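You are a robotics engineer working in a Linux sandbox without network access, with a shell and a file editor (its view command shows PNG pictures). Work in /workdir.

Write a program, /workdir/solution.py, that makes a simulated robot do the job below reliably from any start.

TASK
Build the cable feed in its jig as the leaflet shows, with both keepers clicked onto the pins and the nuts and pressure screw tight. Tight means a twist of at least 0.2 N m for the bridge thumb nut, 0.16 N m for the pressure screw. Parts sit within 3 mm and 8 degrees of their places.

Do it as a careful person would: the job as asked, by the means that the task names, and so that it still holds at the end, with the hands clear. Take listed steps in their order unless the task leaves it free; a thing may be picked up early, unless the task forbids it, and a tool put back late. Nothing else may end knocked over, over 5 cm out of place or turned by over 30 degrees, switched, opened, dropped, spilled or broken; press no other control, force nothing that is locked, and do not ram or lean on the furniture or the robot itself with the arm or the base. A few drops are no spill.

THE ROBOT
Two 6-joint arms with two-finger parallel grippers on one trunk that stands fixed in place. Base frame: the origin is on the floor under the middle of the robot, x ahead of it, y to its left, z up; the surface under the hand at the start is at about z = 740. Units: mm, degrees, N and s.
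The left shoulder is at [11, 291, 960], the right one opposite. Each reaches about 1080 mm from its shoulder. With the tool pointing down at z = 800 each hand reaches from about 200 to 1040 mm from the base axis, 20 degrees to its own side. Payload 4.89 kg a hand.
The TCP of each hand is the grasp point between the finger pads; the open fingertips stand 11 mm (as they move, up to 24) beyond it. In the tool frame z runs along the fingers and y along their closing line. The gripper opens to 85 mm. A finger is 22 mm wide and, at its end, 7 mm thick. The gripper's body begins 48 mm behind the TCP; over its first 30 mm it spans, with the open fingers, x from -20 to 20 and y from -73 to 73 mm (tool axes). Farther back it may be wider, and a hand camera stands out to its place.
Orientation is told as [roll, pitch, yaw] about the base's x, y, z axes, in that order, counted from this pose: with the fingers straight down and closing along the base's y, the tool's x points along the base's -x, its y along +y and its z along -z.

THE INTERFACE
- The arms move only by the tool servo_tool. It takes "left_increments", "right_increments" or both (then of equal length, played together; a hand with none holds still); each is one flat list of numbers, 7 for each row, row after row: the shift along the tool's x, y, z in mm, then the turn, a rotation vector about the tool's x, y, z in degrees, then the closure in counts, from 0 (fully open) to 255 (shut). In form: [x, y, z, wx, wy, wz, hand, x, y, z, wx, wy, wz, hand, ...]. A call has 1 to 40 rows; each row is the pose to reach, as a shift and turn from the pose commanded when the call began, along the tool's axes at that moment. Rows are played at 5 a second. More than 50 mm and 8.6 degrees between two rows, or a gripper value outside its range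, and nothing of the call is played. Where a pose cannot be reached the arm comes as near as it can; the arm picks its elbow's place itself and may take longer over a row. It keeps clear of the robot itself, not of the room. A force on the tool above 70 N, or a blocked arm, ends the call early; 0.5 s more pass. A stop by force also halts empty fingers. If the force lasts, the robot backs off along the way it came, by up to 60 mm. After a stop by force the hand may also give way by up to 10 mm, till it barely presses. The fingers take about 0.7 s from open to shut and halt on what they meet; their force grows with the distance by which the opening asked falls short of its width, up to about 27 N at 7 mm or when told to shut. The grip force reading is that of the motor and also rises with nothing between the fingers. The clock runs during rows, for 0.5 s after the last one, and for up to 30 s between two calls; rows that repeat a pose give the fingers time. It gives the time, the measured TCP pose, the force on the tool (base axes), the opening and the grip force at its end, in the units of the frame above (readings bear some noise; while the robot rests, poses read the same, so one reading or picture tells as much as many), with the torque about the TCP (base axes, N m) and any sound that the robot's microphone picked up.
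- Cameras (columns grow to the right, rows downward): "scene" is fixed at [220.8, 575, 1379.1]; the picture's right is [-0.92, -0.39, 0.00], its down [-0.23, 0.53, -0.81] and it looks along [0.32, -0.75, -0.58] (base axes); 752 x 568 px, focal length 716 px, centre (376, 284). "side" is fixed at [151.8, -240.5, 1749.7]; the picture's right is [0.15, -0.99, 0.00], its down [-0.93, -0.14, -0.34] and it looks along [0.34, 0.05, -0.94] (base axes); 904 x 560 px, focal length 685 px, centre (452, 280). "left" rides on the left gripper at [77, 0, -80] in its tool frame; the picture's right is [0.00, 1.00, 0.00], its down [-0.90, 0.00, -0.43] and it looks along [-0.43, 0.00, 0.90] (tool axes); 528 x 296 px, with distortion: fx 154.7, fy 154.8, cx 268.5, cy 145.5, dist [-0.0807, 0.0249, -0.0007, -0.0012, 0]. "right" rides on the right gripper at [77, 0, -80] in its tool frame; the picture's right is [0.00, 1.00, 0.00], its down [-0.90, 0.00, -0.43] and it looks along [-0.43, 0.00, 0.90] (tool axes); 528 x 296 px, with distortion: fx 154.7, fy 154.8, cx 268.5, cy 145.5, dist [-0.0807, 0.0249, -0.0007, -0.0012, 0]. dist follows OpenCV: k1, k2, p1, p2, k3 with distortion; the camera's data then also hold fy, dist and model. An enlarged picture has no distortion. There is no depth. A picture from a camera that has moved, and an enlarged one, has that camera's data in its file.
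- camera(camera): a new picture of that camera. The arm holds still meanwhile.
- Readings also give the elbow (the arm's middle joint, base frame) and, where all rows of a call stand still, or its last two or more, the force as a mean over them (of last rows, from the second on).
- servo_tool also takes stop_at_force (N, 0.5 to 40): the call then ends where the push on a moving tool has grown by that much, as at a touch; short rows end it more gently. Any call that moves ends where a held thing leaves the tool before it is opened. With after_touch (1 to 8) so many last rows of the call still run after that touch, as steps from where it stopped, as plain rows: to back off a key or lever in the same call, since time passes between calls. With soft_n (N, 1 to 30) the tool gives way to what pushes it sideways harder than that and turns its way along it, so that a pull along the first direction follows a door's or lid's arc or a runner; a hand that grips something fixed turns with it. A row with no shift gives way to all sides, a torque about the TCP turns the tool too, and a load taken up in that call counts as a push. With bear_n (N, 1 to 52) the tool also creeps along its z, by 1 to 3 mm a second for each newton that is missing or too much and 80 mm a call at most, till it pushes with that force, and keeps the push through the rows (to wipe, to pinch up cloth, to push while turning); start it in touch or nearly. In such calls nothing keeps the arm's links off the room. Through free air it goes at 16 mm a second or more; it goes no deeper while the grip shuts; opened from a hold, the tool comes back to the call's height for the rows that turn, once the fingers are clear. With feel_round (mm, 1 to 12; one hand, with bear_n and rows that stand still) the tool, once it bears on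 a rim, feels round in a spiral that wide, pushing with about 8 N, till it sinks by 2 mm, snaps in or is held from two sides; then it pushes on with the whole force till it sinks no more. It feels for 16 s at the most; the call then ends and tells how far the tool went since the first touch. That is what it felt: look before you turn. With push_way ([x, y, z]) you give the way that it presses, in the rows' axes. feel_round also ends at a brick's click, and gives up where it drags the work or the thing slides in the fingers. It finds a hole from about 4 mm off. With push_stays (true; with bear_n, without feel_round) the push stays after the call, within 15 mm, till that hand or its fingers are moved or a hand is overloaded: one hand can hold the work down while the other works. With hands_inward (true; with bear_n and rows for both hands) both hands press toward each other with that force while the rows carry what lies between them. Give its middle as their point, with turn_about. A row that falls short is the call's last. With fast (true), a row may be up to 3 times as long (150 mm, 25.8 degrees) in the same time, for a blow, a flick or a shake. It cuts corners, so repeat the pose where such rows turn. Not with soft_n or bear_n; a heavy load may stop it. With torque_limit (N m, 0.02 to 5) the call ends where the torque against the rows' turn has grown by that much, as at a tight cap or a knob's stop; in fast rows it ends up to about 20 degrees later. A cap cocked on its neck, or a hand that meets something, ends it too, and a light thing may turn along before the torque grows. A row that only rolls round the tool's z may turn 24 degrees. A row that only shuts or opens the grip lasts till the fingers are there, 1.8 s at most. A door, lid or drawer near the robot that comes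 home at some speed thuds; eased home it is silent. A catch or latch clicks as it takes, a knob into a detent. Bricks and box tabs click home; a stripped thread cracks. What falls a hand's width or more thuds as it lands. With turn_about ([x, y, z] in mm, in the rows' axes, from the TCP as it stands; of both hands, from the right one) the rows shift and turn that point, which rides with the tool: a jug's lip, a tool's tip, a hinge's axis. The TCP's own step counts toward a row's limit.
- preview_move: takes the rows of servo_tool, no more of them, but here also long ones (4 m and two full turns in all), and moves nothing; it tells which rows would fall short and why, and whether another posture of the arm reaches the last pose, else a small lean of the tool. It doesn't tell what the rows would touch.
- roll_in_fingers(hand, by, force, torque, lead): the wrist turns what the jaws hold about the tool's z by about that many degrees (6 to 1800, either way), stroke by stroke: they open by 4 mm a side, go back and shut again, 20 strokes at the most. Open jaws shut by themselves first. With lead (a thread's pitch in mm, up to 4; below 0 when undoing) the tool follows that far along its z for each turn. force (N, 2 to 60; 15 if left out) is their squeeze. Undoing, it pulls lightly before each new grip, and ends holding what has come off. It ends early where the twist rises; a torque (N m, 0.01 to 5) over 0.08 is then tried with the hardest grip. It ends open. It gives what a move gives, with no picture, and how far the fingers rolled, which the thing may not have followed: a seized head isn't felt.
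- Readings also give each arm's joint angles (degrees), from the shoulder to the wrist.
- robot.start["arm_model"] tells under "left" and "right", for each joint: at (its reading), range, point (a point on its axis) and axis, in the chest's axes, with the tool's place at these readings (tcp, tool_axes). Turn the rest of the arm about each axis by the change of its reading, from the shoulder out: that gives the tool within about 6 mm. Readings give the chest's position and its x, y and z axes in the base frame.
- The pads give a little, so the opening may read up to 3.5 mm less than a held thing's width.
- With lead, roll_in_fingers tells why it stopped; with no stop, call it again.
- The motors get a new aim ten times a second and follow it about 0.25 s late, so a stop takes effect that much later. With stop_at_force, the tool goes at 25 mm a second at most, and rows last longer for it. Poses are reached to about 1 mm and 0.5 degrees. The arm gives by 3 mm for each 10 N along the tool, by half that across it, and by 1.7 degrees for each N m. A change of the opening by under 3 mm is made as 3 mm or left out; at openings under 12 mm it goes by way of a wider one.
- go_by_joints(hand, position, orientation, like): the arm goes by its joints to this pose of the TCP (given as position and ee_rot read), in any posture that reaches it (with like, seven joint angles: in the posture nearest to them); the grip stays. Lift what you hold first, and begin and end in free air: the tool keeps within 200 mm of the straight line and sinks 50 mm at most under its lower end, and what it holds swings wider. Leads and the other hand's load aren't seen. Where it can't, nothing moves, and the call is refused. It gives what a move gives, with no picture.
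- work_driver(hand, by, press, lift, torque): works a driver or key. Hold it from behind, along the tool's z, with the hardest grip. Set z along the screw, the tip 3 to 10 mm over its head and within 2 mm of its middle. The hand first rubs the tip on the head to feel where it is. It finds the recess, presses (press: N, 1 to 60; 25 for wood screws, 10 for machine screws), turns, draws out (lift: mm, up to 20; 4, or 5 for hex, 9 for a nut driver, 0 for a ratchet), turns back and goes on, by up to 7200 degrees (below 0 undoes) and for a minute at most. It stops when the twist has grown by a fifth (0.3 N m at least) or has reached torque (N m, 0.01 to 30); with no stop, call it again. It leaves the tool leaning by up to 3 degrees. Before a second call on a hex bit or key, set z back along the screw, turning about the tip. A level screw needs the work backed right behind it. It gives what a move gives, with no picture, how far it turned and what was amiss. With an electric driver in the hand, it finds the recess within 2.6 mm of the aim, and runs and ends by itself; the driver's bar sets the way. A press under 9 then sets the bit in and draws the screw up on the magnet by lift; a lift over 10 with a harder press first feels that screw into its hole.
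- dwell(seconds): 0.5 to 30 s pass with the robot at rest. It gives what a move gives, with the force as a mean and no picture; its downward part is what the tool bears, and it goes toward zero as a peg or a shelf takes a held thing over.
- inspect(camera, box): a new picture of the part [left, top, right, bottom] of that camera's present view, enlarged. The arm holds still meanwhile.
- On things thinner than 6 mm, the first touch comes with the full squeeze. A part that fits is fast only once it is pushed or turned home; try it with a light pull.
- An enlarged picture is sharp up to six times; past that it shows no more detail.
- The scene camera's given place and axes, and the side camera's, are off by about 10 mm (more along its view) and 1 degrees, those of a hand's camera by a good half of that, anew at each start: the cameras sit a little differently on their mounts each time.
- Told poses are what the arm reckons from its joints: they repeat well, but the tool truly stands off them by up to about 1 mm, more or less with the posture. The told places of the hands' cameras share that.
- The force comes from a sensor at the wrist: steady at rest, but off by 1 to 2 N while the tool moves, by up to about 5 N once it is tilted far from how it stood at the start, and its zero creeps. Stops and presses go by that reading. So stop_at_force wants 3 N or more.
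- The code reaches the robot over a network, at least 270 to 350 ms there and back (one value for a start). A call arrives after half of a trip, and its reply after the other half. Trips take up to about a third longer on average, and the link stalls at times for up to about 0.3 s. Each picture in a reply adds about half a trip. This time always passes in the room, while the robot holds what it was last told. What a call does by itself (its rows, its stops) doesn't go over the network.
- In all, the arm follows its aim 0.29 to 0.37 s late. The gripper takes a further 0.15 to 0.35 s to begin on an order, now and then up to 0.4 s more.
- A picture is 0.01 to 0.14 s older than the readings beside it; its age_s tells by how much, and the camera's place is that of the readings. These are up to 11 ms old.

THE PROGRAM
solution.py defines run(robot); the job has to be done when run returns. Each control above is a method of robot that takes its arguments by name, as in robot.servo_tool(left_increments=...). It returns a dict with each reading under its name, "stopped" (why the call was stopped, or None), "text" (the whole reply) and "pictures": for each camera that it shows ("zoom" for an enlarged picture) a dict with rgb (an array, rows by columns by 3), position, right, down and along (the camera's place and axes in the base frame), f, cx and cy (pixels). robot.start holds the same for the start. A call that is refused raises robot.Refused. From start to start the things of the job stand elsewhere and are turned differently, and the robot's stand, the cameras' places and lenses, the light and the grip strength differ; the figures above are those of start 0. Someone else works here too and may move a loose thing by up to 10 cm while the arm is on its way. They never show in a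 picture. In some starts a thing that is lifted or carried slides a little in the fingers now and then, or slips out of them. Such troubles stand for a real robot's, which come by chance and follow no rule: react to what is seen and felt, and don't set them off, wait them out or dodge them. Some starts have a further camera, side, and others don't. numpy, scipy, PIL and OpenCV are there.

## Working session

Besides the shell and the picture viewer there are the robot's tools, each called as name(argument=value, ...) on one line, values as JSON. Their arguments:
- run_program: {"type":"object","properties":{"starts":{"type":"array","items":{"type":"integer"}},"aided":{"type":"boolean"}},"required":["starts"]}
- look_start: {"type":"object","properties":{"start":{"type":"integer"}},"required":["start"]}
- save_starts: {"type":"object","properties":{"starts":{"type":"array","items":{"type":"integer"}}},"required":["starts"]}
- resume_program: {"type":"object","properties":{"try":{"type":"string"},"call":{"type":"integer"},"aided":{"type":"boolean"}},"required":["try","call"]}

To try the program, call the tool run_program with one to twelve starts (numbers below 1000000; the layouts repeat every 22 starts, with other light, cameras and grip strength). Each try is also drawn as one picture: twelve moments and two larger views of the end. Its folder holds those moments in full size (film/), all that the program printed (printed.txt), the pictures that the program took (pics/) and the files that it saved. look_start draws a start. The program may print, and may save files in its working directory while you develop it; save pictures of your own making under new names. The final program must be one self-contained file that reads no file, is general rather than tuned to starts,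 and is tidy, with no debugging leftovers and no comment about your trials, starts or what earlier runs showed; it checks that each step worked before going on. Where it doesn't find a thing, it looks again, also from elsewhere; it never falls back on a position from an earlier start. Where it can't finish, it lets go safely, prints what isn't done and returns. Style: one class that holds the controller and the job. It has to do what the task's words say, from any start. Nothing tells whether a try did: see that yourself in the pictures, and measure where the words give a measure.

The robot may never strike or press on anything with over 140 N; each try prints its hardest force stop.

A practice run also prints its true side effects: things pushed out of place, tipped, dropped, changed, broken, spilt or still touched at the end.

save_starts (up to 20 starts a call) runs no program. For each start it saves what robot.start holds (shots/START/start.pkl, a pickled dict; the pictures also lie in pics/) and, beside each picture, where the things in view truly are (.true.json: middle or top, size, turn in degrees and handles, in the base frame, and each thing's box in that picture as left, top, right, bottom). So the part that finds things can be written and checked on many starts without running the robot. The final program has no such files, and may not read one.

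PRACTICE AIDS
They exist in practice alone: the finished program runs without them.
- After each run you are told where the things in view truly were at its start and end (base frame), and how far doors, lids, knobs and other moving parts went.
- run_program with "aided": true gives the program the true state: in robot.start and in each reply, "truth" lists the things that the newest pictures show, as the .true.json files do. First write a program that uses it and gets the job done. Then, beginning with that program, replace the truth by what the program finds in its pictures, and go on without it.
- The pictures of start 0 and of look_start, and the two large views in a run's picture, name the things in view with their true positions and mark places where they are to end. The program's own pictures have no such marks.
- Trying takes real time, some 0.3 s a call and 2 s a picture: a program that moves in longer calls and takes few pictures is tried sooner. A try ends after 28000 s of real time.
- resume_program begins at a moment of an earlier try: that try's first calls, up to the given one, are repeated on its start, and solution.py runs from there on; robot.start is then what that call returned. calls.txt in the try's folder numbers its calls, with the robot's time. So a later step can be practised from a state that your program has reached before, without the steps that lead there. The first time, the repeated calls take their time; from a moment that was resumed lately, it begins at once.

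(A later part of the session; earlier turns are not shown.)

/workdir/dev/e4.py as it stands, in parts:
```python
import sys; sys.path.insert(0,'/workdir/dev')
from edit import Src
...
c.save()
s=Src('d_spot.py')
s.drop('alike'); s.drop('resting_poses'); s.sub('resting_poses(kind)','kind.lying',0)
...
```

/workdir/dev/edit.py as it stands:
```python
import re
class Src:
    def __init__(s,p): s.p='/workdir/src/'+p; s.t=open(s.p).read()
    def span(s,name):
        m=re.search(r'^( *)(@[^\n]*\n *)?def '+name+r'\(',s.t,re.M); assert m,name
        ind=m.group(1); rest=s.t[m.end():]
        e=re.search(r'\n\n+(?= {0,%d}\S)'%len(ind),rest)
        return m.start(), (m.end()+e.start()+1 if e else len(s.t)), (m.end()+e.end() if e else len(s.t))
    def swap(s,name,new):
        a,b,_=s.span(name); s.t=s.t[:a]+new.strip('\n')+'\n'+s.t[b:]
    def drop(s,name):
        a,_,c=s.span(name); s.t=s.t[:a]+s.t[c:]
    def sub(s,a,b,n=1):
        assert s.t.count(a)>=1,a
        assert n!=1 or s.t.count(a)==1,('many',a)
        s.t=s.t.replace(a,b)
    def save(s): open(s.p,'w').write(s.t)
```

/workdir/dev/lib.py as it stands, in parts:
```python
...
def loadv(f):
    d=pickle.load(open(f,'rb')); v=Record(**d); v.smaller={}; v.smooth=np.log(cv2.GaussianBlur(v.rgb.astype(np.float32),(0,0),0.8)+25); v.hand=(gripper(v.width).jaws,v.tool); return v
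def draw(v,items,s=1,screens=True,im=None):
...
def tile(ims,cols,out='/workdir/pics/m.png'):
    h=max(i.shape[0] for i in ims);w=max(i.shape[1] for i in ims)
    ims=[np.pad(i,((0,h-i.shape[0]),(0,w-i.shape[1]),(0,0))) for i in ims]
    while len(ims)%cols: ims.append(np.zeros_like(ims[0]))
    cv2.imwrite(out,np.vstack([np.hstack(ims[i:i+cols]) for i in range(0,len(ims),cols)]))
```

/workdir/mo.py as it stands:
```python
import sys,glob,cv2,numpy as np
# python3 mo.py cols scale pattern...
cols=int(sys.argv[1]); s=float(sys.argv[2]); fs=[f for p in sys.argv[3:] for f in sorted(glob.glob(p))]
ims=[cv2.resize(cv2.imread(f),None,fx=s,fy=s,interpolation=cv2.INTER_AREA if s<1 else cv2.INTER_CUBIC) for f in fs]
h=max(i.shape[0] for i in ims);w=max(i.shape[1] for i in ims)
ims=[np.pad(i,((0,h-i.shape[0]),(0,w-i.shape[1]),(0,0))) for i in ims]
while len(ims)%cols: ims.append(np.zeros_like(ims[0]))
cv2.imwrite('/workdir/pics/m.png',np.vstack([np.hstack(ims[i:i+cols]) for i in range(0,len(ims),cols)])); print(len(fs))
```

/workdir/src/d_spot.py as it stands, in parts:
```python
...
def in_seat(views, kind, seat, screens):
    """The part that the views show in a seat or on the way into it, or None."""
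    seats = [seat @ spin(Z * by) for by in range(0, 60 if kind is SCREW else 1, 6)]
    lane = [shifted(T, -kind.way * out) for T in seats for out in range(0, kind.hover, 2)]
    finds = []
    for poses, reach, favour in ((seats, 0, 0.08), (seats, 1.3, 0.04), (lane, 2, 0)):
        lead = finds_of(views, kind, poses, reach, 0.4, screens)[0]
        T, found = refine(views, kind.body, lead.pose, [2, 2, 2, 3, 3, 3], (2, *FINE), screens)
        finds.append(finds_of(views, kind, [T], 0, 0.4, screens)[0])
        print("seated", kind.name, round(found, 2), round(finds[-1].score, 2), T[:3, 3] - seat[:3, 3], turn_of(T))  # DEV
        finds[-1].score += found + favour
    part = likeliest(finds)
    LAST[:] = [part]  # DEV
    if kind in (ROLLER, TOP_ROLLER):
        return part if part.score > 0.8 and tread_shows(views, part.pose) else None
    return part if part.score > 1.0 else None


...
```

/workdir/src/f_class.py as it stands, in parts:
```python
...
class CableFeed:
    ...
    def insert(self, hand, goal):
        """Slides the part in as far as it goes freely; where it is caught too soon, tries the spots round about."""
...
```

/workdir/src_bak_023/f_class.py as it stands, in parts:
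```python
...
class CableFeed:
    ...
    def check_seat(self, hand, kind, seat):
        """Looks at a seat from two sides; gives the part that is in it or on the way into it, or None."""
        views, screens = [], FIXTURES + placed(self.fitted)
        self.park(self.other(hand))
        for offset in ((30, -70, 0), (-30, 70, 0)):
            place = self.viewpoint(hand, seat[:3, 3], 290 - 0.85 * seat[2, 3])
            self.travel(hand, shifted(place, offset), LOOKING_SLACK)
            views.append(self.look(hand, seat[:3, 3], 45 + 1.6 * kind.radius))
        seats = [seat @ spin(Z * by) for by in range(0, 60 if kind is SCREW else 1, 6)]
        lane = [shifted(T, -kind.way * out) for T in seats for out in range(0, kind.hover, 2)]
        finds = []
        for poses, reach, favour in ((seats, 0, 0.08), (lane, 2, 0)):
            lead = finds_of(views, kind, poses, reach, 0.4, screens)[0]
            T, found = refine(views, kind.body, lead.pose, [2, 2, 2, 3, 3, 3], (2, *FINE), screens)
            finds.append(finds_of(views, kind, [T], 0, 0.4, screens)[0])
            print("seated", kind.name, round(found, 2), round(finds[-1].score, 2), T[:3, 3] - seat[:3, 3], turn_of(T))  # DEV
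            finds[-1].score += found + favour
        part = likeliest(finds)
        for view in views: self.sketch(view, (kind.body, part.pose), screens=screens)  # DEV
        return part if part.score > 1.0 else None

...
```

```bash
cd /workdir; grep -E "===|TRUTH|STEPS|DWELL|ROLL|rolled|SOUND|Trouble|failed" runs/024_start45/log.txt | cut -c1-300; cat /tmp/inseat.txt
```

```text
=== step 16 thumb nut call 715
rolled [1.06 0.57 2.99] -110.11482262386077 39.1 : [[1.0, 0.0, 0.0], [0.0, 1.0, 0.0], [0.0, 0.0, 1.0]] | fingers rolled: 1010.0 | strokes: 7
rolled [0.55 0.07 0.29] -110.51698095065143 39.1 : [[1.0, 0.0, 0.0], [0.0, 1.0, 0.0], [0.0, 0.0, 1.0]] | fingers rolled: 900.0 | strokes: 6
rolled [ 0.05 -0.03 -0.21] 23.585773659376276 39.4 [1.0, 0.0, 0.0], [0.0, 1.0, 0.0], [0.0, 0.0, 1.0]] | fingers rolled: 213.0 | strokes: 4 | stopped: the twist at the wrist rose to the torque asked for
probe failed the left hand was held up
=== step 17 thumb nut call 749
rolled [-0.03 -0.19  5.08] -119.91444112783 38.4 : [[1.0, 0.0, 0.0], [0.0, 1.0, 0.0], [0.0, 0.0, 1.0]] | fingers rolled: 1020.0 | strokes: 7
rolled [-0.23 -0.29  2.28] -119.71640175507028 38.4 : [[1.0, 0.0, 0.0], [0.0, 1.0, 0.0], [0.0, 0.0, 1.0]] | fingers rolled: 900.0 | strokes: 6
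rolled [ 0.17 -0.69  2.28] -82.21376352438656 38.8 [1.0, 0.0, 0.0], [0.0, 1.0, 0.0], [0.0, 0.0, 1.0]] | fingers rolled: 150.0 | strokes: 3 | stopped: the twist at the wrist rose to the torque asked for
TRUTH0 [('bridge thumb nut', [611.0, 152.0, 881.0], -138.0)]
STEPS of 3 [0.14, 0.12, 0.1, 0.06, -0.01, 0.14, 0.19, 0.21] turned [ 0.08 -0.08 23.7 ] grip 25.3
DWELL [0.12, 0.07, 0.05, 0.07]
TRUTH1 [('bridge thumb nut', [611.0, 152.0, 881.0], -138.0)]
ROLL 0.2 : [[1.0, 0.0, 0.0], [0.0, 1.0, 0.0], [0.0, 0.0, 1.0]] | fingers rolled: 19.0 | strokes: 2 | stopped: the twist at the wrist rose to the torque asked for
TRUTH 0.2 [('bridge thumb nut', [611.0, 152.0, 881.0], -138.0)]
ROLL 0.3 : [[1.0, 0.0, 0.0], [0.0, 1.0, 0.0], [0.0, 0.0, 1.0]] | fingers rolled: 176.0 | strokes: 7 | stopped: the twist at the wrist rose to the torque asked for
TRUTH 0.3 [('bridge thumb nut', [611.0, 152.0, 881.0], -138.0)]
ROLL 0.4 : [[1.0, 0.0, 0.0], [0.0, 1.0, 0.0], [0.0, 0.0, 1.0]] | fingers rolled: 180.0 | strokes: 3
TRUTH 0.4 [('bridge thumb nut', [611.0, 152.0, 881.0], -139.0)]
ROLL 0.55 : [[1.0, 0.0, 0.0], [0.0, 1.0, 0.0], [0.0, 0.0, 1.0]] | fingers rolled: 180.0 | strokes: 3
TRUTH 0.55 [('bridge thumb nut', [611.0, 152.0, 881.0], -138.0)]
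=== step 18 pressure screw call 884
rolled [-0.01  0.26  4.49] -120.61447128872848 52.4 : [[1.0, 0.0, 0.0], [0.0, 1.0, 0.0], [0.0, 0.0, 1.0]] | fingers rolled: 1020.0 | strokes: 7
rolled [-0.21 -0.24  2.79] -119.91702629789602 52.4 : [[1.0, 0.0, 0.0], [0.0, 1.0, 0.0], [0.0, 0.0, 1.0]] | fingers rolled: 900.0 | strokes: 6
rolled [-0.11  0.16  2.59] 60.585304077705445 52.4 [1.0, 0.0, 0.0], [0.0, 1.0, 0.0], [0.0, 0.0, 1.0]] | fingers rolled: 226.0 | strokes: 4 | stopped: the twist at the wrist rose to the torque asked for
TRUTH0 [('bridge thumb nut', [611.0, 152.0, 881.0], -138.0)]
STEPS of 3 [0.4, 0.79, 0.76, 0.78, 0.84, 0.73, 0.7, 0.66] turned [-0.26 -0.18 22.89] grip 24.4
DWELL [0.62, 0.56, 0.54, 0.64]
TRUTH1 [('bridge thumb nut', [611.0, 152.0, 881.0], -138.0)]
ROLL 0.2 : [[1.0, 0.0, 0.0], [0.0, 1.0, 0.0], [0.0, 0.0, 1.0]] | fingers rolled: 0.0 | strokes: 2 | stopped: the twist at the wrist rose to the torque asked for
TRUTH 0.2 [('bridge thumb nut', [611.0, 152.0, 881.0], -138.0)]
ROLL 0.3 : [[1.0, 0.0, 0.0], [0.0, 1.0, 0.0], [0.0, 0.0, 1.0]] | fingers rolled: 0.0 | strokes: 2 | stopped: the twist at the wrist rose to the torque asked for
TRUTH 0.3 [('bridge thumb nut', [611.0, 152.0, 881.0], -138.0)]
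ROLL 0.4 : [[1.0, 0.0, 0.0], [0.0, 1.0, 0.0], [0.0, 0.0, 1.0]] | fingers rolled: 0.0 | strokes: 2 | stopped: the twist at the wrist rose to the torque asked for
TRUTH 0.4 [('bridge thumb nut', [611.0, 152.0, 881.0], -138.0)]
ROLL 0.55 : [[1.0, 0.0, 0.0], [0.0, 1.0, 0.0], [0.0, 0.0, 1.0]] | fingers rolled: 0.0 | strokes: 2 | stopped: the twist at the wrist rose to the torque asked for
TRUTH 0.55 [('bridge thumb nut', [611.0, 152.0, 881.0], -138.0)]
376
('axle pin', 'after') 20 present 20 home 20 scores [np.float64(1.23), np.float64(1.32), np.float64(1.33)] [np.float64(1.46), np.float64(1.47), np.float64(1.52)] t 0.5
('axle pin', 'empty') 15 present 0 home 0 scores [np.float64(0.63), np.float64(0.64), np.float64(0.65)] [np.float64(0.71), np.float64(0.71), np.float64(0.71)] t 0.6
('axle pin', 'other') 1 present 0 home 0 scores [np.float64(0.63)] [np.float64(0.63)] t 0.5
      (0.62, np.float64(0.63), False, False, [-0.0, -1.0, -0.2], 'runs/017_start27/v053_02_check_seat.pkl')
('cable guide', 'after') 17 present 16 home 16 scores [np.float64(0.63), np.float64(1.43), np.float64(1.47)] [np.float64(1.63), np.float64(1.65), np.float64(1.65)] t 0.3
      (0.63, np.float64(0.63), False, False, [-0.1, -0.0, -0.3], 'runs/019_start56/v106_08_check_seat.pkl')
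('cable guide', 'empty') 8 present 0 home 0 scores [np.float64(0.54), np.float64(0.56), np.float64(0.57)] [np.float64(0.6), np.float64(0.62), np.float64(0.64)] t 0.4
('cable guide', 'other') 2 present 0 home 0 scores [np.float64(0.57), np.float64(0.66)] [np.float64(0.57), np.float64(0.66)] t 0.4
      (0.57, np.float64(0.57), False, False, [0.9, -0.7, 0.4], 'runs/019_start56/v108_08_check_seat.pkl')
      (0.66, np.float64(0.66), False, False, [-0.9, -0.3, -1.3], 'runs/022_start62/v165_09_check_seat.pkl')
('feed bridge', 'after') 9 present 9 home 9 scores [np.float64(1.86), np.float64(1.91), np.float64(1.92)] [np.float64(2.0), np.float64(2.04), np.float64(2.08)] t 0.8
('feed bridge', 'empty') 2 present 0 home 0 scores [np.float64(0.49), np.float64(0.5)] [np.float64(0.49), np.float64(0.5)] t 0.7
('feed bridge', 'other') 1 present 1 home 1 scores [np.float64(1.9)] [np.float64(1.9)] t 0.8
      (1.9, np.float64(1.9), True, True, [0.4, 0.4, -1.8], 'runs/017_start28/v170_15_check_seat.pkl')
('lower roller', 'after') 60 present 59 home 59 scores [np.float64(0.64), np.float64(1.04), np.float64(1.05)] [np.float64(1.33), np.float64(1.35), np.float64(1.35)] t 0.4
      (0.63, np.float64(0.64), False, False, [0.4, 0.2, 0.3], 'runs/017_start41/v201_01_check_seat.pkl')
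('lower roller', 'empty') 12 present 0 home 0 scores [np.float64(0.87), np.float64(0.88), np.float64(0.9)] [np.float64(0.99), np.float64(1.02), np.float64(1.02)] t 0.4
('lower roller', 'other') 5 present 0 home 0 scores [np.float64(0.5), np.float64(0.5), np.float64(0.51)] [np.float64(0.51), np.float64(0.62), np.float64(0.64)] t 0.4
      (0.49, np.float64(0.5), False, False, [0.5, -1.7, 37.4], 'runs/017_start41/v102_01_check_seat.pkl')
      (0.5, np.float64(0.5), False, False, [0.9, -1.2, 38.0], 'runs/017_start41/v142_01_check_seat.pkl')
      (0.5, np.float64(0.51), False, False, [1.1, -1.5, 37.7], 'runs/017_start41/v184_01_check_seat.pkl')
      (0.62, np.float64(0.62), False, False, [0.3, 0.2, 0.7], 'runs/017_start41/v203_01_check_seat.pkl')
      (0.64, np.float64(0.64), False, False, [0.3, 0.1, 0.5], 'runs/017_start41/v239_01_check_seat.pkl')
('pin keeper', 'after') 22 present 22 home 22 scores [np.float64(1.6), np.float64(1.61), np.float64(1.64)] [np.float64(1.88), np.float64(1.88), np.float64(1.89)] t 0.3
('pin keeper', 'empty') 6 present 0 home 0 scores [np.float64(0.5), np.float64(0.53), np.float64(0.54)] [np.float64(0.57), np.float64(0.58), np.float64(0.72)] t 0.4
('pin keeper', 'other') 1 present 1 home 1 scores [np.float64(1.76)] [np.float64(1.76)] t 0.4
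      (1.76, np.float64(1.76), True, True, [1.2, 0.1, -0.9], 'runs/020_start24/v076_05_check_seat.pkl')
('post bushing', 'after') 19 present 19 home 16 scores [np.float64(1.48), np.float64(1.51), np.float64(1.68)] [np.float64(1.83), np.float64(1.84), np.float64(1.86)] t 0.4
      (1.73, np.float64(1.73), True, False, [0.8, -0.1, 13.6], 'runs/017_start40/v169_12_check_seat.pkl')
      (1.75, np.float64(1.75), True, False, [0.1, -0.0, 12.9], 'runs/020_start23/v152_12_check_seat.pkl')
      (1.48, np.float64(1.48), True, False, [0.2, -0.0, 13.2], 'runs/020_start32/v210_12_check_seat.pkl')
('post bushing', 'empty') 4 present 0 home 0 scores [np.float64(0.41), np.float64(0.44), np.float64(0.48)] [np.float64(0.44), np.float64(0.48), np.float64(0.52)] t 0.5
('post bushing', 'other') 5 present 5 home 0 scores [np.float64(1.61), np.float64(1.7), np.float64(1.7)] [np.float64(1.7), np.float64(1.74), np.float64(1.77)] t 0.5
      (1.7, np.float64(1.7), True, False, [-0.5, 0.4, 13.7], 'runs/017_start36/v143_12_check_seat.pkl')
      (1.76, np.float64(1.77), True, False, [0.6, -0.2, 13.9], 'runs/017_start40/v171_12_check_seat.pkl')
      (1.7, np.float64(1.7), True, False, [0.3, 0.4, 13.5], 'runs/019_start56/v177_12_check_seat.pkl')
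      (1.61, np.float64(1.61), True, False, [0.1, -0.1, 13.1], 'runs/020_start23/v154_12_check_seat.pkl')
      (1.73, np.float64(1.74), True, False, [0.5, 0.2, 13.7], 'runs/020_start32/v212_12_check_seat.pkl')
('pressure screw', 'after') 7 present 7 home 7 scores [np.float64(1.32), np.float64(1.4), np.float64(1.42)] [np.float64(1.43), np.float64(1.44), np.float64(1.44)] t 1.6
('pressure screw', 'empty') 1 present 0 home 0 scores [np.float64(0.5)] [np.float64(0.5)] t 2.1
('pressure screw', 'other') 7 present 7 home 6 scores [np.float64(1.25), np.float64(1.3), np.float64(1.34)] [np.float64(1.37), np.float64(1.37), np.float64(1.4)] t 1.7
      (1.36, np.float64(1.37), True, True, [0.5, -0.3, -0.9], 'runs/022_start55/v319_18_check_seat.pkl')
      (1.37, np.float64(1.37), True, True, [0.2, -0.6, -0.8], 'runs/022_start55/v322_18_check_seat.pkl')
      (1.4, np.float64(1.4), True, True, [0.9, -0.3, -0.8], 'runs/022_start55/v325_18_check_seat.pkl')
      (1.36, np.float64(1.37), True, True, [0.3, -0.6, -0.7], 'runs/022_start55/v328_18_check_seat.pkl')
      (1.24, np.float64(1.3), True, True, [1.9, -0.9, -0.4], 'runs/022_start55/v331_18_check_seat.pkl')
      (1.34, np.float64(1.34), True, True, [0.0, 0.1, -0.7], 'runs/022_start55/v334_18_check_seat.pkl')
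      (1.2, np.float64(1.25), True, False, [-1.5, -2.4, -0.7], 'runs/022_start55/v337_18_check_seat.pkl')
('roller hood', 'after') 25 present 25 home 25 scores [np.float64(1.5), np.float64(1.83), np.float64(1.93)] [np.float64(2.28), np.float64(2.33), np.float64(2.33)] t 0.6
('roller hood', 'empty') 4 present 0 home 0 scores [np.float64(0.37), np.float64(0.38), np.float64(0.41)] [np.float64(0.38), np.float64(0.41), np.float64(0.41)] t 0.8
('roller yoke', 'after') 27 present 27 home 27 scores [np.float64(1.66), np.float64(1.67), np.float64(1.67)] [np.float64(1.84), np.float64(1.85), np.float64(1.86)] t 0.9
('roller yoke', 'empty') 7 present 0 home 0 scores [np.float64(0.54), np.float64(0.57), np.float64(0.62)] [np.float64(0.66), np.float64(0.67), np.float64(0.67)] t 1.0
('spring sleeve', 'after') 19 present 19 home 19 scores [np.float64(1.73), np.float64(1.82), np.float64(1.85)] [np.float64(2.03), np.float64(2.05), np.float64(2.05)] t 0.5
('spring sleeve', 'empty') 10 present 0 home 0 scores [np.float64(0.27), np.float64(0.33), np.float64(0.34)] [np.float64(0.4), np.float64(0.4), np.float64(0.46)] t 0.6
('thumb nut', 'after') 14 present 14 home 14 scores [np.float64(1.79), np.float64(1.86), np.float64(1.91)] [np.float64(2.14), np.float64(2.17), np.float64(2.18)] t 0.3
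('thumb nut', 'empty') 4 present 0 home 0 scores [np.float64(0.37), np.float64(0.46), np.float64(0.46)] [np.float64(0.46), np.float64(0.46), np.float64(0.5)] t 0.3
('thumb nut', 'other') 2 present 2 home 2 scores [np.float64(1.99), np.float64(2.2)] [np.float64(1.99), np.float64(2.2)] t 0.4
      (2.2, np.float64(2.2), True, True, [0.1, 0.1, -0.4], 'runs/017_start42/v201_17_check_seat.pkl')
      (1.99, np.float64(1.99), True, True, [0.1, -0.4, -1.0], 'runs/020_start32/v291_17_check_seat.pkl')
('top roller', 'after') 26 present 25 home 25 scores [np.float64(0.81), np.float64(1.02), np.float64(1.05)] [np.float64(1.19), np.float64(1.22), np.float64(1.23)] t 0.4
      (0.81, np.float64(0.81), False, False, [-1.3, -0.9, -0.9], 'runs/023_start73/v228_11_check_seat.pkl')
('top roller', 'empty') 13 present 0 home 0 scores [np.float64(0.69), np.float64(0.72), np.float64(0.72)] [np.float64(0.82), np.float64(0.84), np.float64(0.85)] t 0.5
('top roller', 'other') 1 present 0 home 0 scores [np.float64(0.82)] [np.float64(0.82)] t 0.5
      (0.82, np.float64(0.82), False, False, [-1.1, -0.8, -0.9], 'runs/023_start73/v230_11_check_seat.pkl')
```

```bash
cd /workdir && awk '/^=== step 16/,/^=== step 17/' runs/024_start45/log.txt | cut -c1-700 | tail -12; echo; awk '/^=== step 2 /,/^=== step 3 /' runs/023_start76/log.txt | cut -c1-600 | head -60
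```

```text
  call 735 right {'stop_at_force': 7} at [  1.    56.91 155.8 ] off aim [ 0.15 -0.23  9.89] F [-0.4  0.1 -0.3] w 25.8 | stopped in row 11 (right hand): the force on the tool changed by as much as was asked; the
insert [0. 0. 0.] [ 0.15 -0.23  7.39] [ 0.16 -0.11  0.08]
rolled [1.06 0.57 2.99] -110.11482262386077 39.1 : [[1.0, 0.0, 0.0], [0.0, 1.0, 0.0], [0.0, 0.0, 1.0]] | fingers rolled: 1010.0 | strokes: 7
rolled [0.55 0.07 0.29] -110.51698095065143 39.1 : [[1.0, 0.0, 0.0], [0.0, 1.0, 0.0], [0.0, 0.0, 1.0]] | fingers rolled: 900.0 | strokes: 6
rolled [ 0.05 -0.03 -0.21] 23.585773659376276 39.4 [1.0, 0.0, 0.0], [0.0, 1.0, 0.0], [0.0, 0.0, 1.0]] | fingers rolled: 213.0 | strokes: 4 | stopped: the twist at the wrist rose to the torque asked for
seated thumb nut 0.84 1.16 [ 0.74 -0.08 -0.22] [ 0.28 -0.27 -0.  ]
seated thumb nut 0.84 1.16 [ 0.75 -0.08 -0.23] [ 0.27 -0.31 -0.  ]
seated thumb nut 0.84 1.16 [ 0.75 -0.08 -0.23] [ 0.27 -0.31 -0.  ]
glide missed [-22.73 208.57 268.49] [ 27.44  56.86 237.94] clock: 1887.8 | left_position: [588.4, 304.5, 1025.8] | left_ee_rot: [-3.0, -1.1, -0.1] | left_wrist_force: [-7.0, 27.2, 4.8] | left_torque: [-1.94, -0.5, -0.19] | left_width: 83.3 | left_grip_force: 0.0 | left_joint angles: [-3.4, 5.8, 0.0, 101.6, 108.2, 86.9, -3.5] | left_elbow: [103.1, 416.1, 1383.0] | left hand out of reach, approached as far as the arm can: row 9 (row 9: the arm would meet the other arm; short by 33.0 mm and 0.0 degrees) | right_position: [616.6, 214.4, 978.7] | right_ee_rot: [4.5, 1.1, 0.4] | right_wrist_force: [6.9, -27.5, -6.8] | right_torque: [2.82, 0.71, 0.38] | right_width: 39.4 | right_grip_force: 0.2 | r
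glide missed [-22.63 208.57 268.69] [ 27.44  56.86 237.94] clock: 1889.0 | left_position: [588.5, 304.5, 1026.0] | left_ee_rot: [-3.1, -1.1, -0.1] | left_wrist_force: [-7.1, 27.1, 4.8] | left_torque: [-1.9, -0.51, -0.19] | left_width: 83.3 | left_grip_force: 0.1 | left_joint angles: [-3.5, 5.7, 0.0, 101.6, 108.3, 86.9, -3.5] | left_elbow: [103.1, 416.1, 1383.0] | left hand out of reach, approached as far as the arm can: row 1 (row 1: the arm would meet the other arm; short by 15.0 mm and 0.0 degrees) | right_position: [616.6, 214.6, 979.0] | right_ee_rot: [4.6, 1.1, 0.5] | right_wrist_force: [7.1, -27.6, -6.5] | right_torque: [2.84, 0.74, 0.37] | right_width: 39.4 | right_grip_force: 0.0 | r
probe failed the left hand was held up
=== step 17 thumb nut call 749

=== step 2 axle pin call 111 clock 282.9 real 793
examine axle pin -> axle pin [ 13.89 124.53  13.  ] [0. 0. 1.] 0.85 0.7
plan left fit 1.9 30 [-22.61 129.22  30.53 -15.     0.     0.     0.  ]
last look 0.81 0.74 [-0.29  0.45 -0.01] [ 0.   -0.01  0.04]
  call 120 left {'stop_at_force': 7} at [-23.37 130.1   30.47] off aim [-0.47  0.45 -0.05] F [-0.1 -0.7 -0.2] w 28.8 | 
clasp axle pin 16 15.6
  call 123 left {} at [-23.49 129.56 136.47] off aim [ -0.79   1.79 -57.93] F [ 0.2 -0.8 -0.3] w 0.0 | stopped in row 4 (left hand): the held thing left the tool; the commanded pose is now the 
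Trouble: the axle pin slipped out of the fingers.
seated axle pin 0.26 0.31 [-0.4  -0.15 -0.36] [-0.    0.12  0.63]
seated axle pin 0.26 0.33 [-0.66 -0.56 -0.18] [ 0.   -0.35  0.17]
survey 0 [('bridge', [86, -185, 11], 1.0, 1.17), ('yoke', [-98, -99, 8], 1.0, 1.11), ('screw', [-3, -298, 35], 1.0, 0.98), ('hood', [83, -313, 10], 1.0, 1.14), ('sleeve', [-33, -130, 27], 1.0, 1.22), ('sleeve', [28, -110, 27], 1.0, 1.2), ('roller', [112, 63, 17], 1.0, 0.89), ('pin', [14, 175, 13], 1.0, 0.88), ('pin', [-6, 86, 6], 1.0, 0.75), ('nut', [-61, -327, 8], 1.0, 1.08), ('nut', [-115, -347, -4], -0.0, 1.06), ('keeper', [-11, 293, 20], 1.0, 1.04), ('keeper', [-11, 235, 20], 1.0, 1.0), ('bushing', [-85, -267, 12], 1.0, 1.21), ('bushing', [103, -59, 12], 1.0, 1.2), ('guide', [59, 235, 17],
examine axle pin -> axle pin [-6.01 85.73  5.91] [-0.08  0.    1.  ] 0.81 0.78
plan left shift 12.1 30 [-42.33  95.    29.67 -15.58  -9.35   0.    -3.19]
last look 0.71 0.76 [ 0.29  0.17 -0.03] [-0.   -0.02 -0.05]
  call 154 left {'stop_at_force': 7} at [-41.7   95.77  30.08] off aim [0.34 0.56 0.45] F [ 0.2 -1.3  0.1] w 29.9 | 
clasp axle pin 16 16.1
glide missed [-102.21  399.08   89.29] [-102.07  399.41   42.07] clock: 408.8 | left_position: [357.7, 443.7, 846.7] | left_ee_rot: [15.3, -10.1, -4.0] | left_wrist_force: [-0.1, 0.0, -0.4] | left_torque: [0.04, 0.0, 0.02] | left_width: 16.1 | left_grip_force: 32.8 | left_joint angles: [-23.3, -13.7, 0.0, 159.3, 161.6, 99.0, -27.2] | left_elbow: [-29.1, 374.1, 1373.1] | left hand out of reach, approached as far as the arm can: row 25 (row 25: the arm would meet the robot's body; short by 14.0 mm and 0.0 degrees) | right_position: [359.6, -384.9, 1067.2] | right_ee_rot: [0.2, 0.0, 0.0] | right_
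glide missed [-102.21  399.08   89.39] [-102.07  399.41   42.07] clock: 410.1 | left_position: [357.7, 443.7, 846.8] | left_ee_rot: [15.3, -10.1, -4.0] | left_wrist_force: [0.0, 0.1, -0.3] | left_torque: [0.03, 0.02, 0.01] | left_width: 16.1 | left_grip_force: 33.2 | left_joint angles: [-23.3, -13.7, 0.0, 159.3, 161.6, 99.0, -27.2] | left_elbow: [-29.1, 374.1, 1373.1] | left hand out of reach, approached as far as the arm can: row 1 (row 1: the arm would meet the robot's body; short by 12.0 mm and 0.0 degrees) | right_position: [359.6, -384.9, 1067.2] | right_ee_rot: [0.2, 0.0, 0.0] | right_wr
Trouble: the left hand was held up.
glide missed [-84.16 372.53 109.41] [-83.74 372.53  42.07] clock: 416.2 | left_position: [375.7, 417.1, 866.8] | left_ee_rot: [-15.4, -10.1, 72.5] | left_wrist_force: [0.8, -0.8, 0.0] | left_torque: [0.13, 0.13, 0.07] | left_width: 16.1 | left_grip_force: 32.7 | left_joint angles: [-28.1, -21.6, 0.0, 159.2, 155.6, 85.9, 43.7] | left_elbow: [-75.0, 339.9, 1355.1] | left hand out of reach, approached as far as the arm can: row 25 (row 25: the arm would meet the robot's body; short by 18.0 mm and 0.0 degrees) | right_position: [359.6, -384.9, 1067.2] | right_ee_rot: [0.2, 0.0, 0.0] | right_wrist_
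glide missed [-84.16 372.53 109.41] [-83.74 372.53  42.07] clock: 417.4 | left_position: [375.7, 417.1, 866.8] | left_ee_rot: [-15.4, -10.1, 72.5] | left_wrist_force: [0.7, -0.6, 0.5] | left_torque: [0.09, 0.14, 0.06] | left_width: 16.1 | left_grip_force: 32.8 | left_joint angles: [-28.1, -21.6, 0.0, 159.2, 155.5, 85.9, 43.7] | left_elbow: [-75.0, 339.9, 1355.1] | left hand out of reach, approached as far as the arm can: row 1 (row 1: the arm would meet the robot's body; short by 13.0 mm and 0.0 degrees) | right_position: [359.6, -384.9, 1067.2] | right_ee_rot: [0.2, 0.1, 0.0] | right_wrist_fo
Trouble: the left hand was held up.
glide missed [-83.58 437.31  76.17] [-83.74 437.47  42.07] clock: 425.8 | left_position: [376.4, 481.9, 833.6] | left_ee_rot: [15.2, -9.7, -72.3] | left_wrist_force: [0.2, -1.0, -0.6] | left_torque: [0.16, 0.02, 0.05] | left_width: 16.1 | left_grip_force: 32.8 | left_joint angles: [-49.7, -14.0, 0.0, 159.4, 153.6, 73.9, -119.6] | left_elbow: [-0.9, 337.0, 1372.0] | left hand out of reach, approached as far as the arm can: row 36 (row 36: the arm would meet the robot's body; short by 17.0 mm and 0.0 degrees) | right_position: [359.7, -384.9, 1067.2] | right_ee_rot: [0.2, 0.0, 0.0] | right_wrist
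glide missed [-83.68 437.21  76.17] [-83.74 437.47  42.07] clock: 427.0 | left_position: [376.3, 481.8, 833.6] | left_ee_rot: [15.2, -9.7, -72.3] | left_wrist_force: [-0.2, -1.0, -0.5] | left_torque: [0.17, -0.03, 0.05] | left_width: 16.1 | left_grip_force: 32.9 | left_joint angles: [-49.7, -14.0, 0.0, 159.4, 153.5, 73.9, -119.6] | left_elbow: [-0.9, 337.0, 1372.0] | left hand out of reach, approached as far as the arm can: row 1 (row 1: the arm would meet the robot's body; short by 11.0 mm and 0.0 degrees) | right_position: [359.7, -384.9, 1067.2] | right_ee_rot: [0.2, 0.0, 0.0] | right_wrist
Trouble: the left hand was held up.
glide missed [-99.39 389.4  109.59] [-98.78 388.73  42.07] clock: 434.0 | left_position: [360.5, 434.0, 867.0] | left_ee_rot: [-15.5, -10.0, 37.7] | left_wrist_force: [-0.6, -0.5, 0.3] | left_torque: [0.11, -0.04, 0.04] | left_width: 16.1 | left_grip_force: 33.3 | left_joint angles: [-45.2, -30.8, 0.0, 158.9, 135.9, 73.3, -7.8] | left_elbow: [-88.0, 260.9, 1325.1] | left hand out of reach, approached as far as the arm can: row 29 (row 29: the arm would meet the robot's body; short by 18.0 mm and 0.0 degrees) | right_position: [359.7, -384.9, 1067.2] | right_ee_rot: [0.2, 0.0, 0.0] | right_wris
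glide missed [-99.39 389.4  109.59] [-98.78 388.73  42.07] clock: 435.2 | left_position: [360.5, 434.0, 867.0] | left_ee_rot: [-15.5, -9.9, 37.7] | left_wrist_force: [-0.7, -0.6, 0.2] | left_torque: [0.12, -0.06, 0.05] | left_width: 16.1 | left_grip_force: 32.5 | left_joint angles: [-45.2, -30.8, 0.0, 158.9, 135.9, 73.3, -7.8] | left_elbow: [-88.0, 260.9, 1325.1] | left hand out of reach, approached as far as the arm can: row 1 (row 1: the arm would meet the robot's body; short by 14.0 mm and 0.0 degrees) | right_position: [359.7, -384.9, 1067.2] | right_ee_rot: [0.2, 0.0, 0.0] | right_wrist_f
Trouble: the left hand was held up.
  SOUND 165 heard: thud
  call 165 left {} at [-99.17 415.75 189.28] off aim [ -0.39  -5.52 147.21] F [-0.5 -0.7  0.2] w 0.0 | stopped in row 16 (left hand): the held thing left the tool; the commanded pose is now the
Trouble: the axle pin slipped out of the fingers.
seated axle pin 0.25 0.32 [-0.4  -0.29 -0.32] [-0.    0.11  0.16]
seated axle pin 0.24 0.3 [-0.33  2.08 -0.44] [-0.    0.04  0.24]
survey 0 [('bridge', [86, -185, 11], 1.0, 1.16), ('yoke', [-98, -99, 8], 1.0, 1.1), ('screw', [-3, -298, 32], 1.0, 0.99), ('hood', [83, -313, 10], 1.0, 1.13), ('sleeve', [-33, -130, 27], 1.0, 1.21), ('sleeve', [29, -110, 27], 1.0, 1.19), ('roller', [112, 63, 17], 1.0, 0.89), ('pin', [-30, 406, -11], 1.0, 0.94), ('pin', [14, 175, 13], 1.0, 0.9), ('nut', [-61, -327, 8], 1.0, 1.09), ('nut', [-114, -348, -4], 0.0, 1.06), ('keeper', [-11, 293, 20], 1.0, 1.04), ('keeper', [-10, 236, 20], 1.0, 0.97), ('bushing', [-85, -267, 12], 1.0, 1.19), ('bushing', [103, -59, 12], 1.0, 1.18), ('guide', [62, 293, 
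examine axle pin -> axle pin [ 13.67 174.72  13.  ] [0. 0. 1.] 0.83 0.7
plan left fit 0.0 30 [-22.83 174.72  31.15   0.     0.     0.     0.  ]
last look 0.85 0.77 [-0.16 -0.37 -0.03] [-0.   -0.04 -0.76]
  call 196 left {'stop_at_force': 7} at [-22.36 174.91  31.14] off aim [0.65 0.07 0.05] F [ 0.2 -0.7  0.3] w 29.2 | 
clasp axle pin 16 15.6
twin [-37.    21.    49.15   0.     0.     0.     0.  ] room 1.0
watch [ -37.28 -120.26  182.71   43.47   11.65    0.    105.  ]
jig seen left 0.82 [-0.33 -0.07 -0.03] [ 0. -0.  0.]
jig seen right 0.78 [ 0.07 -0.03  0.1 ] [0.01 0.08 0.01]
   fits [(0.68, 1.35), (0.69, 1.31), (0.66, 1.27), (0.69, 1.3), (0.68, 1.31), (0.42, 0.86)]
in hand 0.68 [ 0.59 -0.35 -0.29] [ 0.   -0.16 -0.16]
  call 206 left {'stop_at_force': 7} at [-103.96   21.76   49.01] off aim [-0.27  0.38  0.08] F [ 0.2 -0.5 -0.6] w 15.6 | 
  call 207 left {'stop_at_force': 7} at [-70.16  21.72  48.62] off aim [-35.97   0.34  -0.31] F [ 1.1 -0.6 -1.2] w 15.6 | stopped in row 20 (left hand): the force on the tool changed by as much as was asked; the 
insert [0. 0. 0.] [-33.47   0.34  -0.31] [-0.03  0.03 -0.23]
  call 208 left {'bear_n': 14, 'push_way': [-0.9999717964335141, 0.0067820278319910875, -0.003226520729407347]} at [-36.26  21.69  48.93] off aim [33.9  -0.03  0.31] F [-14.2  -1.2   1.8] w 15.6 | 
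pushed 14 [ 0.33  0.31 -0.  ]
seated axle pin 0.72 0.58 [ 0.33 -0.33 -0.19] [ 0.    0.24 -0.14]
seated axle pin 0.73 0.59 [ 0.35 -0.58 -0.29] [ 0.    0.38 -0.59]
=== step 3 axle pin call 218 clock 578.3 real 1481
```

```bash
cd /workdir && ls runs/023_start73/ | grep -E '^s2(2[0-9]|3[0-9]|4[0-9])' | head -40; python3 mo.py 4 0.75 runs/023_start73/s22[4-9]_11* runs/023_start73/s23[01]_11*; awk '/^=== step 11/,/^=== step 12/' runs/023_start73/log.txt | cut -c1-200 | head -70
```

```text
s221_11_grasp_0.jpg
s222_11_sight_load_1.jpg
s223_11_sight_load_2.jpg
s224_11_sight_jig_3.jpg
s225_11_sight_jig_4.jpg
s226_11_sight_load_5.jpg
s227_11_sight_load_6.jpg
s228_11_check_seat_7.jpg
s229_11_check_seat_8.jpg
s230_11_check_seat_9.jpg
s231_11_check_seat_0.jpg
s242_11_grasp_1.jpg
s243_11_sight_jig_2.jpg
s244_11_sight_jig_3.jpg
s245_11_sight_load_4.jpg
s246_11_sight_load_5.jpg
s247_11_sight_jig_6.jpg
s248_11_sight_jig_7.jpg
s249_11_sight_load_8.jpg
8
=== step 11 top roller call 633 clock 1541.3 real 3177
examine top roller -> top roller [ 87.18 180.61   9.91] [1.   0.   0.04] 0.97 0.58
plan left pass 2.0 49 [ 87.13 179.99  26.83   2.12  -0.14   0.    -3.82]
last look 0.95 0.68 [ 0.47  0.04 -0.04] [-0.01  0.06  0.12]
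  call 643 left {'stop_at_force': 7} at [ 87.38 180.28  26.83] off aim [-0.25  0.25  0.05] F [-1.1  1.7  2. ] w 48.8 | 
clasp top roller 35 35.5
DROP top roller 140 [ 69.35 142.22 190.63]
  SOUND 647 heard: thud
Trouble: the top roller slipped out of the fingers.
seated top roller 0.39 0.22 [-1.12  1.56  1.2 ] [ 0.   -1.08  0.17]
seated top roller 0.46 0.26 [-1.93 -0.62  6.19] [ 0.   -0.52  0.09]
survey 0 [('bridge', [86, -185, 11], 1.0, 1.15), ('screw', [-2, -298, 32], 1.0, 0.95), ('hood', [-84, -366, -7], 1.0, 1.12), ('roller', [69, 150, 10], 0.1, 1.04), ('nut', [115, -310, 8], 1.0, 1.16), (
examine top roller -> top roller [ 69.05 149.2    9.56] [-1.    0.    0.03] 1.0 0.63
plan left pass 1.6 49 [ 69.59 149.35  26.48  -0.53   1.85   0.     0.89]
last look 1.0 0.76 [-0.11  0.    0.04] [-0.01 -0.    0.01]
  call 680 left {'stop_at_force': 7} at [ 69.45 149.44  26.83] off aim [-0.04  0.08  0.31] F [-1.2  1.6  2.3] w 49.1 | 
clasp top roller 35 35.5
meeting [-110.     74.14  254.14  -45.      0.      0.    -75.  ] [-110.      8.42  295.93   45.     -0.      0.     -0.  ]
   fits [(0.63, 1.08), (0.62, 1.04), (0.63, 1.05), (0.61, 1.04), (0.45, 0.86), (0.49, 0.94)]
in hand 0.63 [-0.21 -0.47 -0.62] [ 0.03 -1.12  0.  ]
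  call 690 right {'stop_at_force': 7} at [-109.61   40.87  265.16] off aim [ 0.65 -0.07  0.28] F [ 2.8 -2.8 -0.5] w 29.9 | 
clasp top roller 20 20.1
twin [  0.     0.   105.62   0.    -0.     0.   -90.  ] room 2.1
watch [-119.     83.35  263.12  -25.81  -36.86    0.    -35.  ]
jig seen right 0.86 [0.14 0.53 0.04] [-0.01 -0.    0.07]
jig seen left 0.86 [-0.44  0.4  -0.01] [ 0.   -0.01  0.02]
   fits [(0.61, 1.04), (0.6, 1.01), (0.59, 0.99), (0.61, 1.02), (0.6, 0.99), (0.61, 1.02)]
in hand 0.61 [ 1.07 -0.03 -0.46] [ 0.12 -0.    0.01]
carrier seen 0.79 [-0.15 -0.28 71.92] [ 0.04 -0.13  0.04]
  call 702 right {'stop_at_force': 7} at [  0.08  -0.88 133.04] off aim [ 0.34  0.48 -0.04] F [ 0.2 -0.3  0.8] w 20.1 | 
  call 703 right {'stop_at_force': 7} at [ -0.26  -1.1  104.04] off aim [-0.    0.26  1.47] F [-0.4 -1.   3.5] w 20.1 | 
insert [0. 0. 0.] [-0.    0.26 -1.03] [ 0.13  0.03 -0.03]
seated top roller 0.48 0.25 [-1.25 -0.93 -0.86] [-0.   -1.46  0.28]
seated top roller 0.47 0.26 [-1.72 -0.96 -0.9 ] [ 0.   -0.42  0.49]
Trouble: the top roller is not in its place.
seated top roller 0.49 0.25 [-1.09 -0.81 -0.87] [-0.   -1.49  0.17]
seated top roller 0.44 0.3 [-1.73 -1.25 13.88] [-0.   -3.55 -0.21]
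survey 0 [('bridge', [87, -185, 11], 1.0, 1.16), ('screw', [-2, -298, 32], 1.0, 0.97), ('hood', [-84, -366, -7], 1.0, 1.11), ('roller', [-65, 391, 0], 1.0, 0.84), ('nut', [115, -310, 8], 1.0, 1.17), (
examine top roller -> top roller [-65.43 390.15   0.43] [ 0. -0.  1.] 0.79 0.61
plan left fit 0.1 34 [-65.43 390.15  31.46   0.     0.     0.     8.66]
last look 0.71 0.62 [-0.32  0.21 -0.01] [ 0.01  0.   -0.17]
  call 741 left {'stop_at_force': 7} at [-65.5  390.23  31.34] off aim [ 0.25 -0.12 -0.11] F [-0.1  1.5  1.3] w 33.7 | 
clasp top roller 20 20.1
twin [  0.    -0.   105.62   0.     0.     0.    90.  ] room 2.1
watch [-120.56  -83.78  262.19   25.81  -36.86    0.     35.  ]
jig seen left 0.88 [0.21 0.23 0.03] [-0.   -0.02  0.02]
jig seen right 0.81 [-0.04  0.29  0.04] [ 0.01 -0.01  0.02]
   fits [(0.71, 1.23), (0.7, 1.19), (0.7, 1.2), (0.68, 1.12), (0.69, 1.17), (0.71, 1.18)]
in hand 0.71 [-0.58  0.54 -0.42] [-0.06 -0.    0.14]
carrier seen 0.59 [-0.17  0.27 72.09] [ 0.08  0.05 -0.07]
  call 751 left {'stop_at_force': 7} at [  0.47  -0.53 133.6 ] off aim [ 0.11 -0.18  0.32] F [-0.2  1.3  0.8] w 20.1 | 
  call 752 left {'stop_at_force': 7} at [  0.48  -0.53 113.8 ] off aim [ 0.11 -0.18 11.02] F [-0.7  1.3  2.7] w 20.1 | stopped in row 14 (left hand): the force on the tool changed by as much as was as
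insert [0. 0. 0.] [ 0.11 -0.18  8.52] [-0.07 -0.1  -0.03]
  call 754 left {'stop_at_force': 7} at [  1.28  -0.93 113.7 ] off aim [-0.1  -0.4  10.92] F [-0.8  1.5  2.8] w 20.1 | stopped in row 5 (left hand): the force on the tool changed by as much as was ask
insert [ 1.01 -0.18  0.  ] [ 0.91 -0.58  8.42] [ 0.33  0.2  -0.03]
  call 756 left {'stop_at_force': 7} at [ -0.53  -0.03 113.9 ] off aim [-0.1   0.5  11.12] F [-0.1  1.7  2.2] w 20.1 | stopped in row 5 (left hand): the force on the tool changed by as much as was ask
insert [-0.79 -0.18  0.  ] [-0.89  0.32  8.62] [-0.07 -0.   -0.03]
  call 758 left {'stop_at_force': 7} at [  1.08  -0.33 113.8 ] off aim [ 0.15 -0.58 11.02] F [-0.4  1.2  2.7] w 20.1 | stopped in row 5 (left hand): the force on the tool changed by as much as was ask
insert [0.56 0.6  0.  ] [0.71 0.02 8.52] [-0.07 -0.   -0.03]
  call 760 left {'stop_at_force': 7} at [  0.28  -0.63 113.5 ] off aim [ 0.25  0.68 10.72] F [-0.3  1.3  2.8] w 20.1 | stopped in row 5 (left hand): the force on the tool changed by as much as was ask
insert [-0.34 -0.96  0.  ] [-0.09 -0.28  8.22] [-0.07 -0.   -0.03]
  call 762 left {'stop_at_force': 7} at [ -0.23   0.37 113.5 ] off aim [-0.25  0.12 10.72] F [0.1 1.  2.3] w 20.1 | stopped in row 5 (left hand): the force on the tool changed by as much as was asked;
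insert [-0.34  0.6   0.  ] [-0.59  0.72  8.22] [-0.07 -0.   -0.03]
  call 764 left {'stop_at_force': 7} at [  0.78  -1.03 113.5 ] off aim [-0.15  0.28 10.72] F [-0.6  1.4  3. ] w 20.1 | stopped in row 5 (left hand): the force on the tool changed by as much as was ask
insert [ 0.56 -0.96  0.  ] [ 0.41 -0.68  8.22] [-0.07 -0.1  -0.03]
  call 766 left {'stop_at_force': 7} at [  1.68  -0.43 113.7 ] off aim [-0.36 -0.8  10.92] F [-0.9  1.3  2.6] w 20.1 | stopped in row 5 (left hand): the force on the tool changed by as much as was ask
insert [1.67 0.72 0.  ] [ 1.31 -0.08  8.42] [-0.07 -0.   -0.03]
  call 768 left {'stop_at_force': 7} at [  1.57   0.87 113.8 ] off aim [ 0.48 -0.29 11.02] F [-0.6  1.   2.8] w 20.1 | stopped in row 5 (left hand): the force on the tool changed by as much as was ask
insert [0.72 1.51 0.  ] [1.2  1.22 8.52] [-0.07 -0.   -0.03]
  call 770 left {'stop_at_force': 7} at [ -0.03   1.47 114.  ] off aim [ 0.11  0.31 11.22] F [0.2 1.  2.7] w 20.1 | stopped in row 5 (left hand): the force on the tool changed by as much as was asked;
```

View /workdir/pics/m.png

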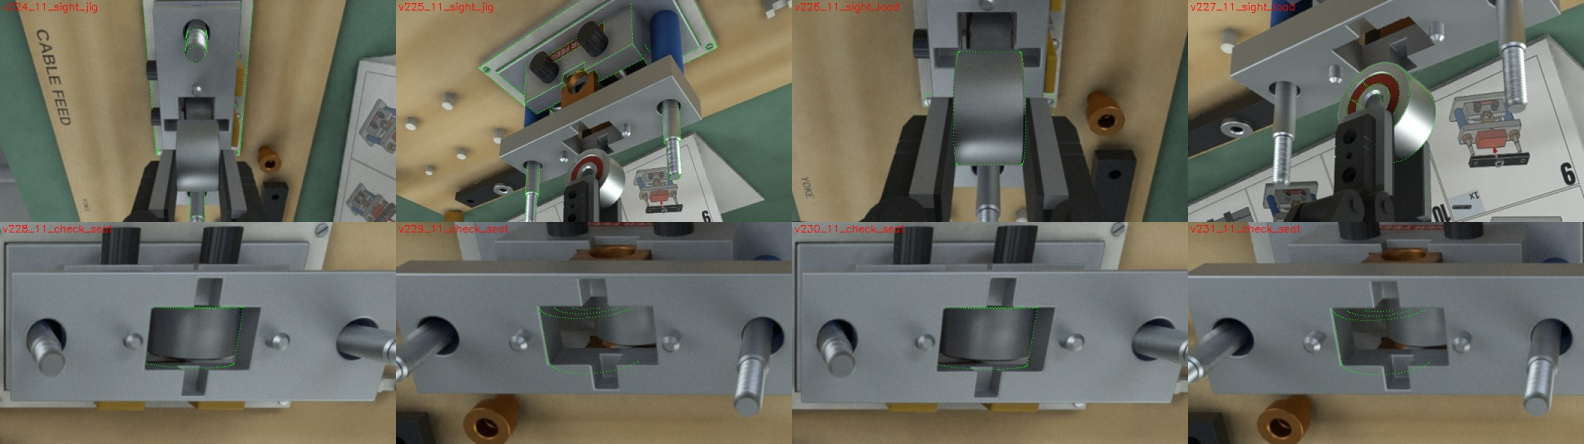

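```bash
cd /workdir && cat > /tmp/e2.py <<'EOF'
import sys; sys.path.insert(0,'/workdir/dev')
from edit import Src
s=Src('d_spot.py')
s.sub("((seats, 0, 0.08), (seats, 1.3, 0.04), (lane, 2, 0))","((seats, 0, 0.08), (lane, 2, 0))")
s.save()
EOF
python3 /tmp/e2.py; for r in 70 75; do grep -n -B3 "got at" runs/023_start$r/log.txt | cut -c1-900 | head -8; done; ls runs/023_start70/v*examine* | tail -2;  ls runs/023_start75/v*examine* | tail -2; python3 - <<'EOF'
import sys; sys.path.insert(0,'dev')
from lib import *
F=sorted(glob.glob('runs/023_start70/v*examine*'))[-2:]+sorted(glob.glob('runs/023_start75/v*examine*'))[-2:]
tile([draw(loadv(f),[]) for f in F],2)
EOF
```

```text
52-seated axle pin 0.29 0.38 [-0.44  1.79 -0.23] [-0.   -0.28  0.09]
53-survey 0 [('bridge', [86, -185, 11], 1.0, 1.13), ('yoke', [-102, -160, 8], 1.0, 1.22), ('screw', [-2, -299, 32], 1.0, 1.01), ('hood', [-86, -347, 5], 0.9, 1.26), ('sleeve', [104, -288, 27], 1.0, 1.22), ('sleeve', [59, -286, 27], 1.0, 1.18), ('roller', [-188, 167, 0], 1.0, 1.01), ('pin', [14, 175, 13], 1.0, 0.87), ('pin', [18, 95, 6], 1.0, 0.87), ('nut', [-46, -196, 8], 1.0, 1.22), ('nut', [-37, -151, 8], 1.0, 1.2), ('keeper', [-10, 293, 20], 1.0, 1.0), ('keeper', [-10, 235, 20], 1.0, 0.92), ('bushing', [171, -152, -5], -1.0, 1.08), ('bushing', [83, -349, -5], 1.0, 1.06), ('guide', [59, 235, 17], 1.0, 0.94), ('guide', [60, 292, 17], 1.0, 0.91)]
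54-examine axle pin -> axle pin [17.66 93.79  5.91] [-0.08 -0.    1.  ] 0.95 0.76
55:Trouble: the axle pin cannot be got at.
--
57-seated axle pin 0.29 0.33 [-0.3   1.84 -0.4 ] [-0.   -1.02  0.18]
58-survey 0 [('bridge', [86, -185, 11], 1.0, 1.2), ('yoke', [-102, -160, 8], 1.0, 1.19), ('screw', [-2, -298, 32], 1.0, 1.04), ('hood', [-87, -346, 5], 0.9, 1.24), ('sleeve', [104, -288, 27], 1.0, 1.23), ('sleeve', [59, -285, 27], 1.0, 1.18), ('roller', [-188, 167, 0], 1.0, 0.98), ('pin', [14, 175, 13], 1.0, 0.91), ('pin', [18, 94, 6], 1.0, 0.86), ('nut', [-46, -196, 8], 1.0, 1.24), ('nut', [-37, -151, 8], 1.0, 1.22), ('keeper', [-11, 293, 20], 1.0, 1.02), ('keeper', [-10, 235, 20], 1.0, 0.96), ('bushing', [172, -152, -5], -1.0, 1.08), ('bushing', [82, -349, -5], 1.0, 1.07), ('guide', [59, 235, 17], 1.0, 0.94), ('guide', [61, 292, 17], 1.0, 0.91)]
59-examine axle pin -> axle pin [17.39 94.09  5.91] [-0.08 -0.    1.  ] 0.93 0.74
209-seated spring sleeve 0.23 0.17 [  0.62  -1.61 116.04] [-0.72  0.17  0.  ]
210-survey 0 [('bridge', [86, -185, 11], 1.0, 1.18), ('yoke', [160, -375, -9], 1.0, 1.01), ('screw', [-3, -298, 32], 1.0, 1.04), ('hood', [-88, -268, 10], 1.0, 1.13), ('sleeve', [-30, -210, 10], -0.0, 1.15), ('roller', [-168, 192, 2], 0.6, 1.03), ('nut', [-74, -202, 8], 1.0, 1.21), ('nut', [-123, -183, 9], 1.0, 1.15), ('bushing', [6, -188, 12], 1.0, 1.21), ('bushing', [-78, -365, -5], 1.0, 1.05), ('guide', [60, 235, 17], 1.0, 0.81), ('guide', [60, 293, 17], 1.0, 0.79)]
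211-examine spring sleeve -> spring sleeve [ -29.27 -210.31    9.87] [0. 1. 0.] 1.23 0.86
212:Trouble: the spring sleeve cannot be got at.
--
214-seated spring sleeve 0.28 0.18 [  2.01   1.2  103.96] [-0.09 -0.45 -0.  ]
215-survey 0 [('bridge', [86, -185, 11], 1.0, 1.16), ('yoke', [160, -375, -9], 1.0, 1.01), ('screw', [-3, -298, 32], 1.0, 1.05), ('hood', [-88, -268, 10], 1.0, 1.17), ('sleeve', [-30, -210, 10], 0.0, 1.15), ('roller', [-168, 193, 2], 0.6, 1.02), ('nut', [-74, -202, 8], 1.0, 1.21), ('nut', [-122, -184, 9], 1.0, 1.16), ('bushing', [6, -188, 12], 1.0, 1.2), ('bushing', [-79, -365, -5], 1.0, 1.08), ('guide', [60, 292, 17], 1.0, 0.86), ('guide', [59, 235, 17], 1.0, 0.81)]
216-examine spring sleeve -> spring sleeve [ -29.21 -210.36    9.87] [0. 1. 0.] 1.22 0.85
runs/023_start70/v136_02_examine.pkl
runs/023_start70/v137_02_examine.pkl
runs/023_start75/v246_07_examine.pkl
runs/023_start75/v247_07_examine.pkl
```

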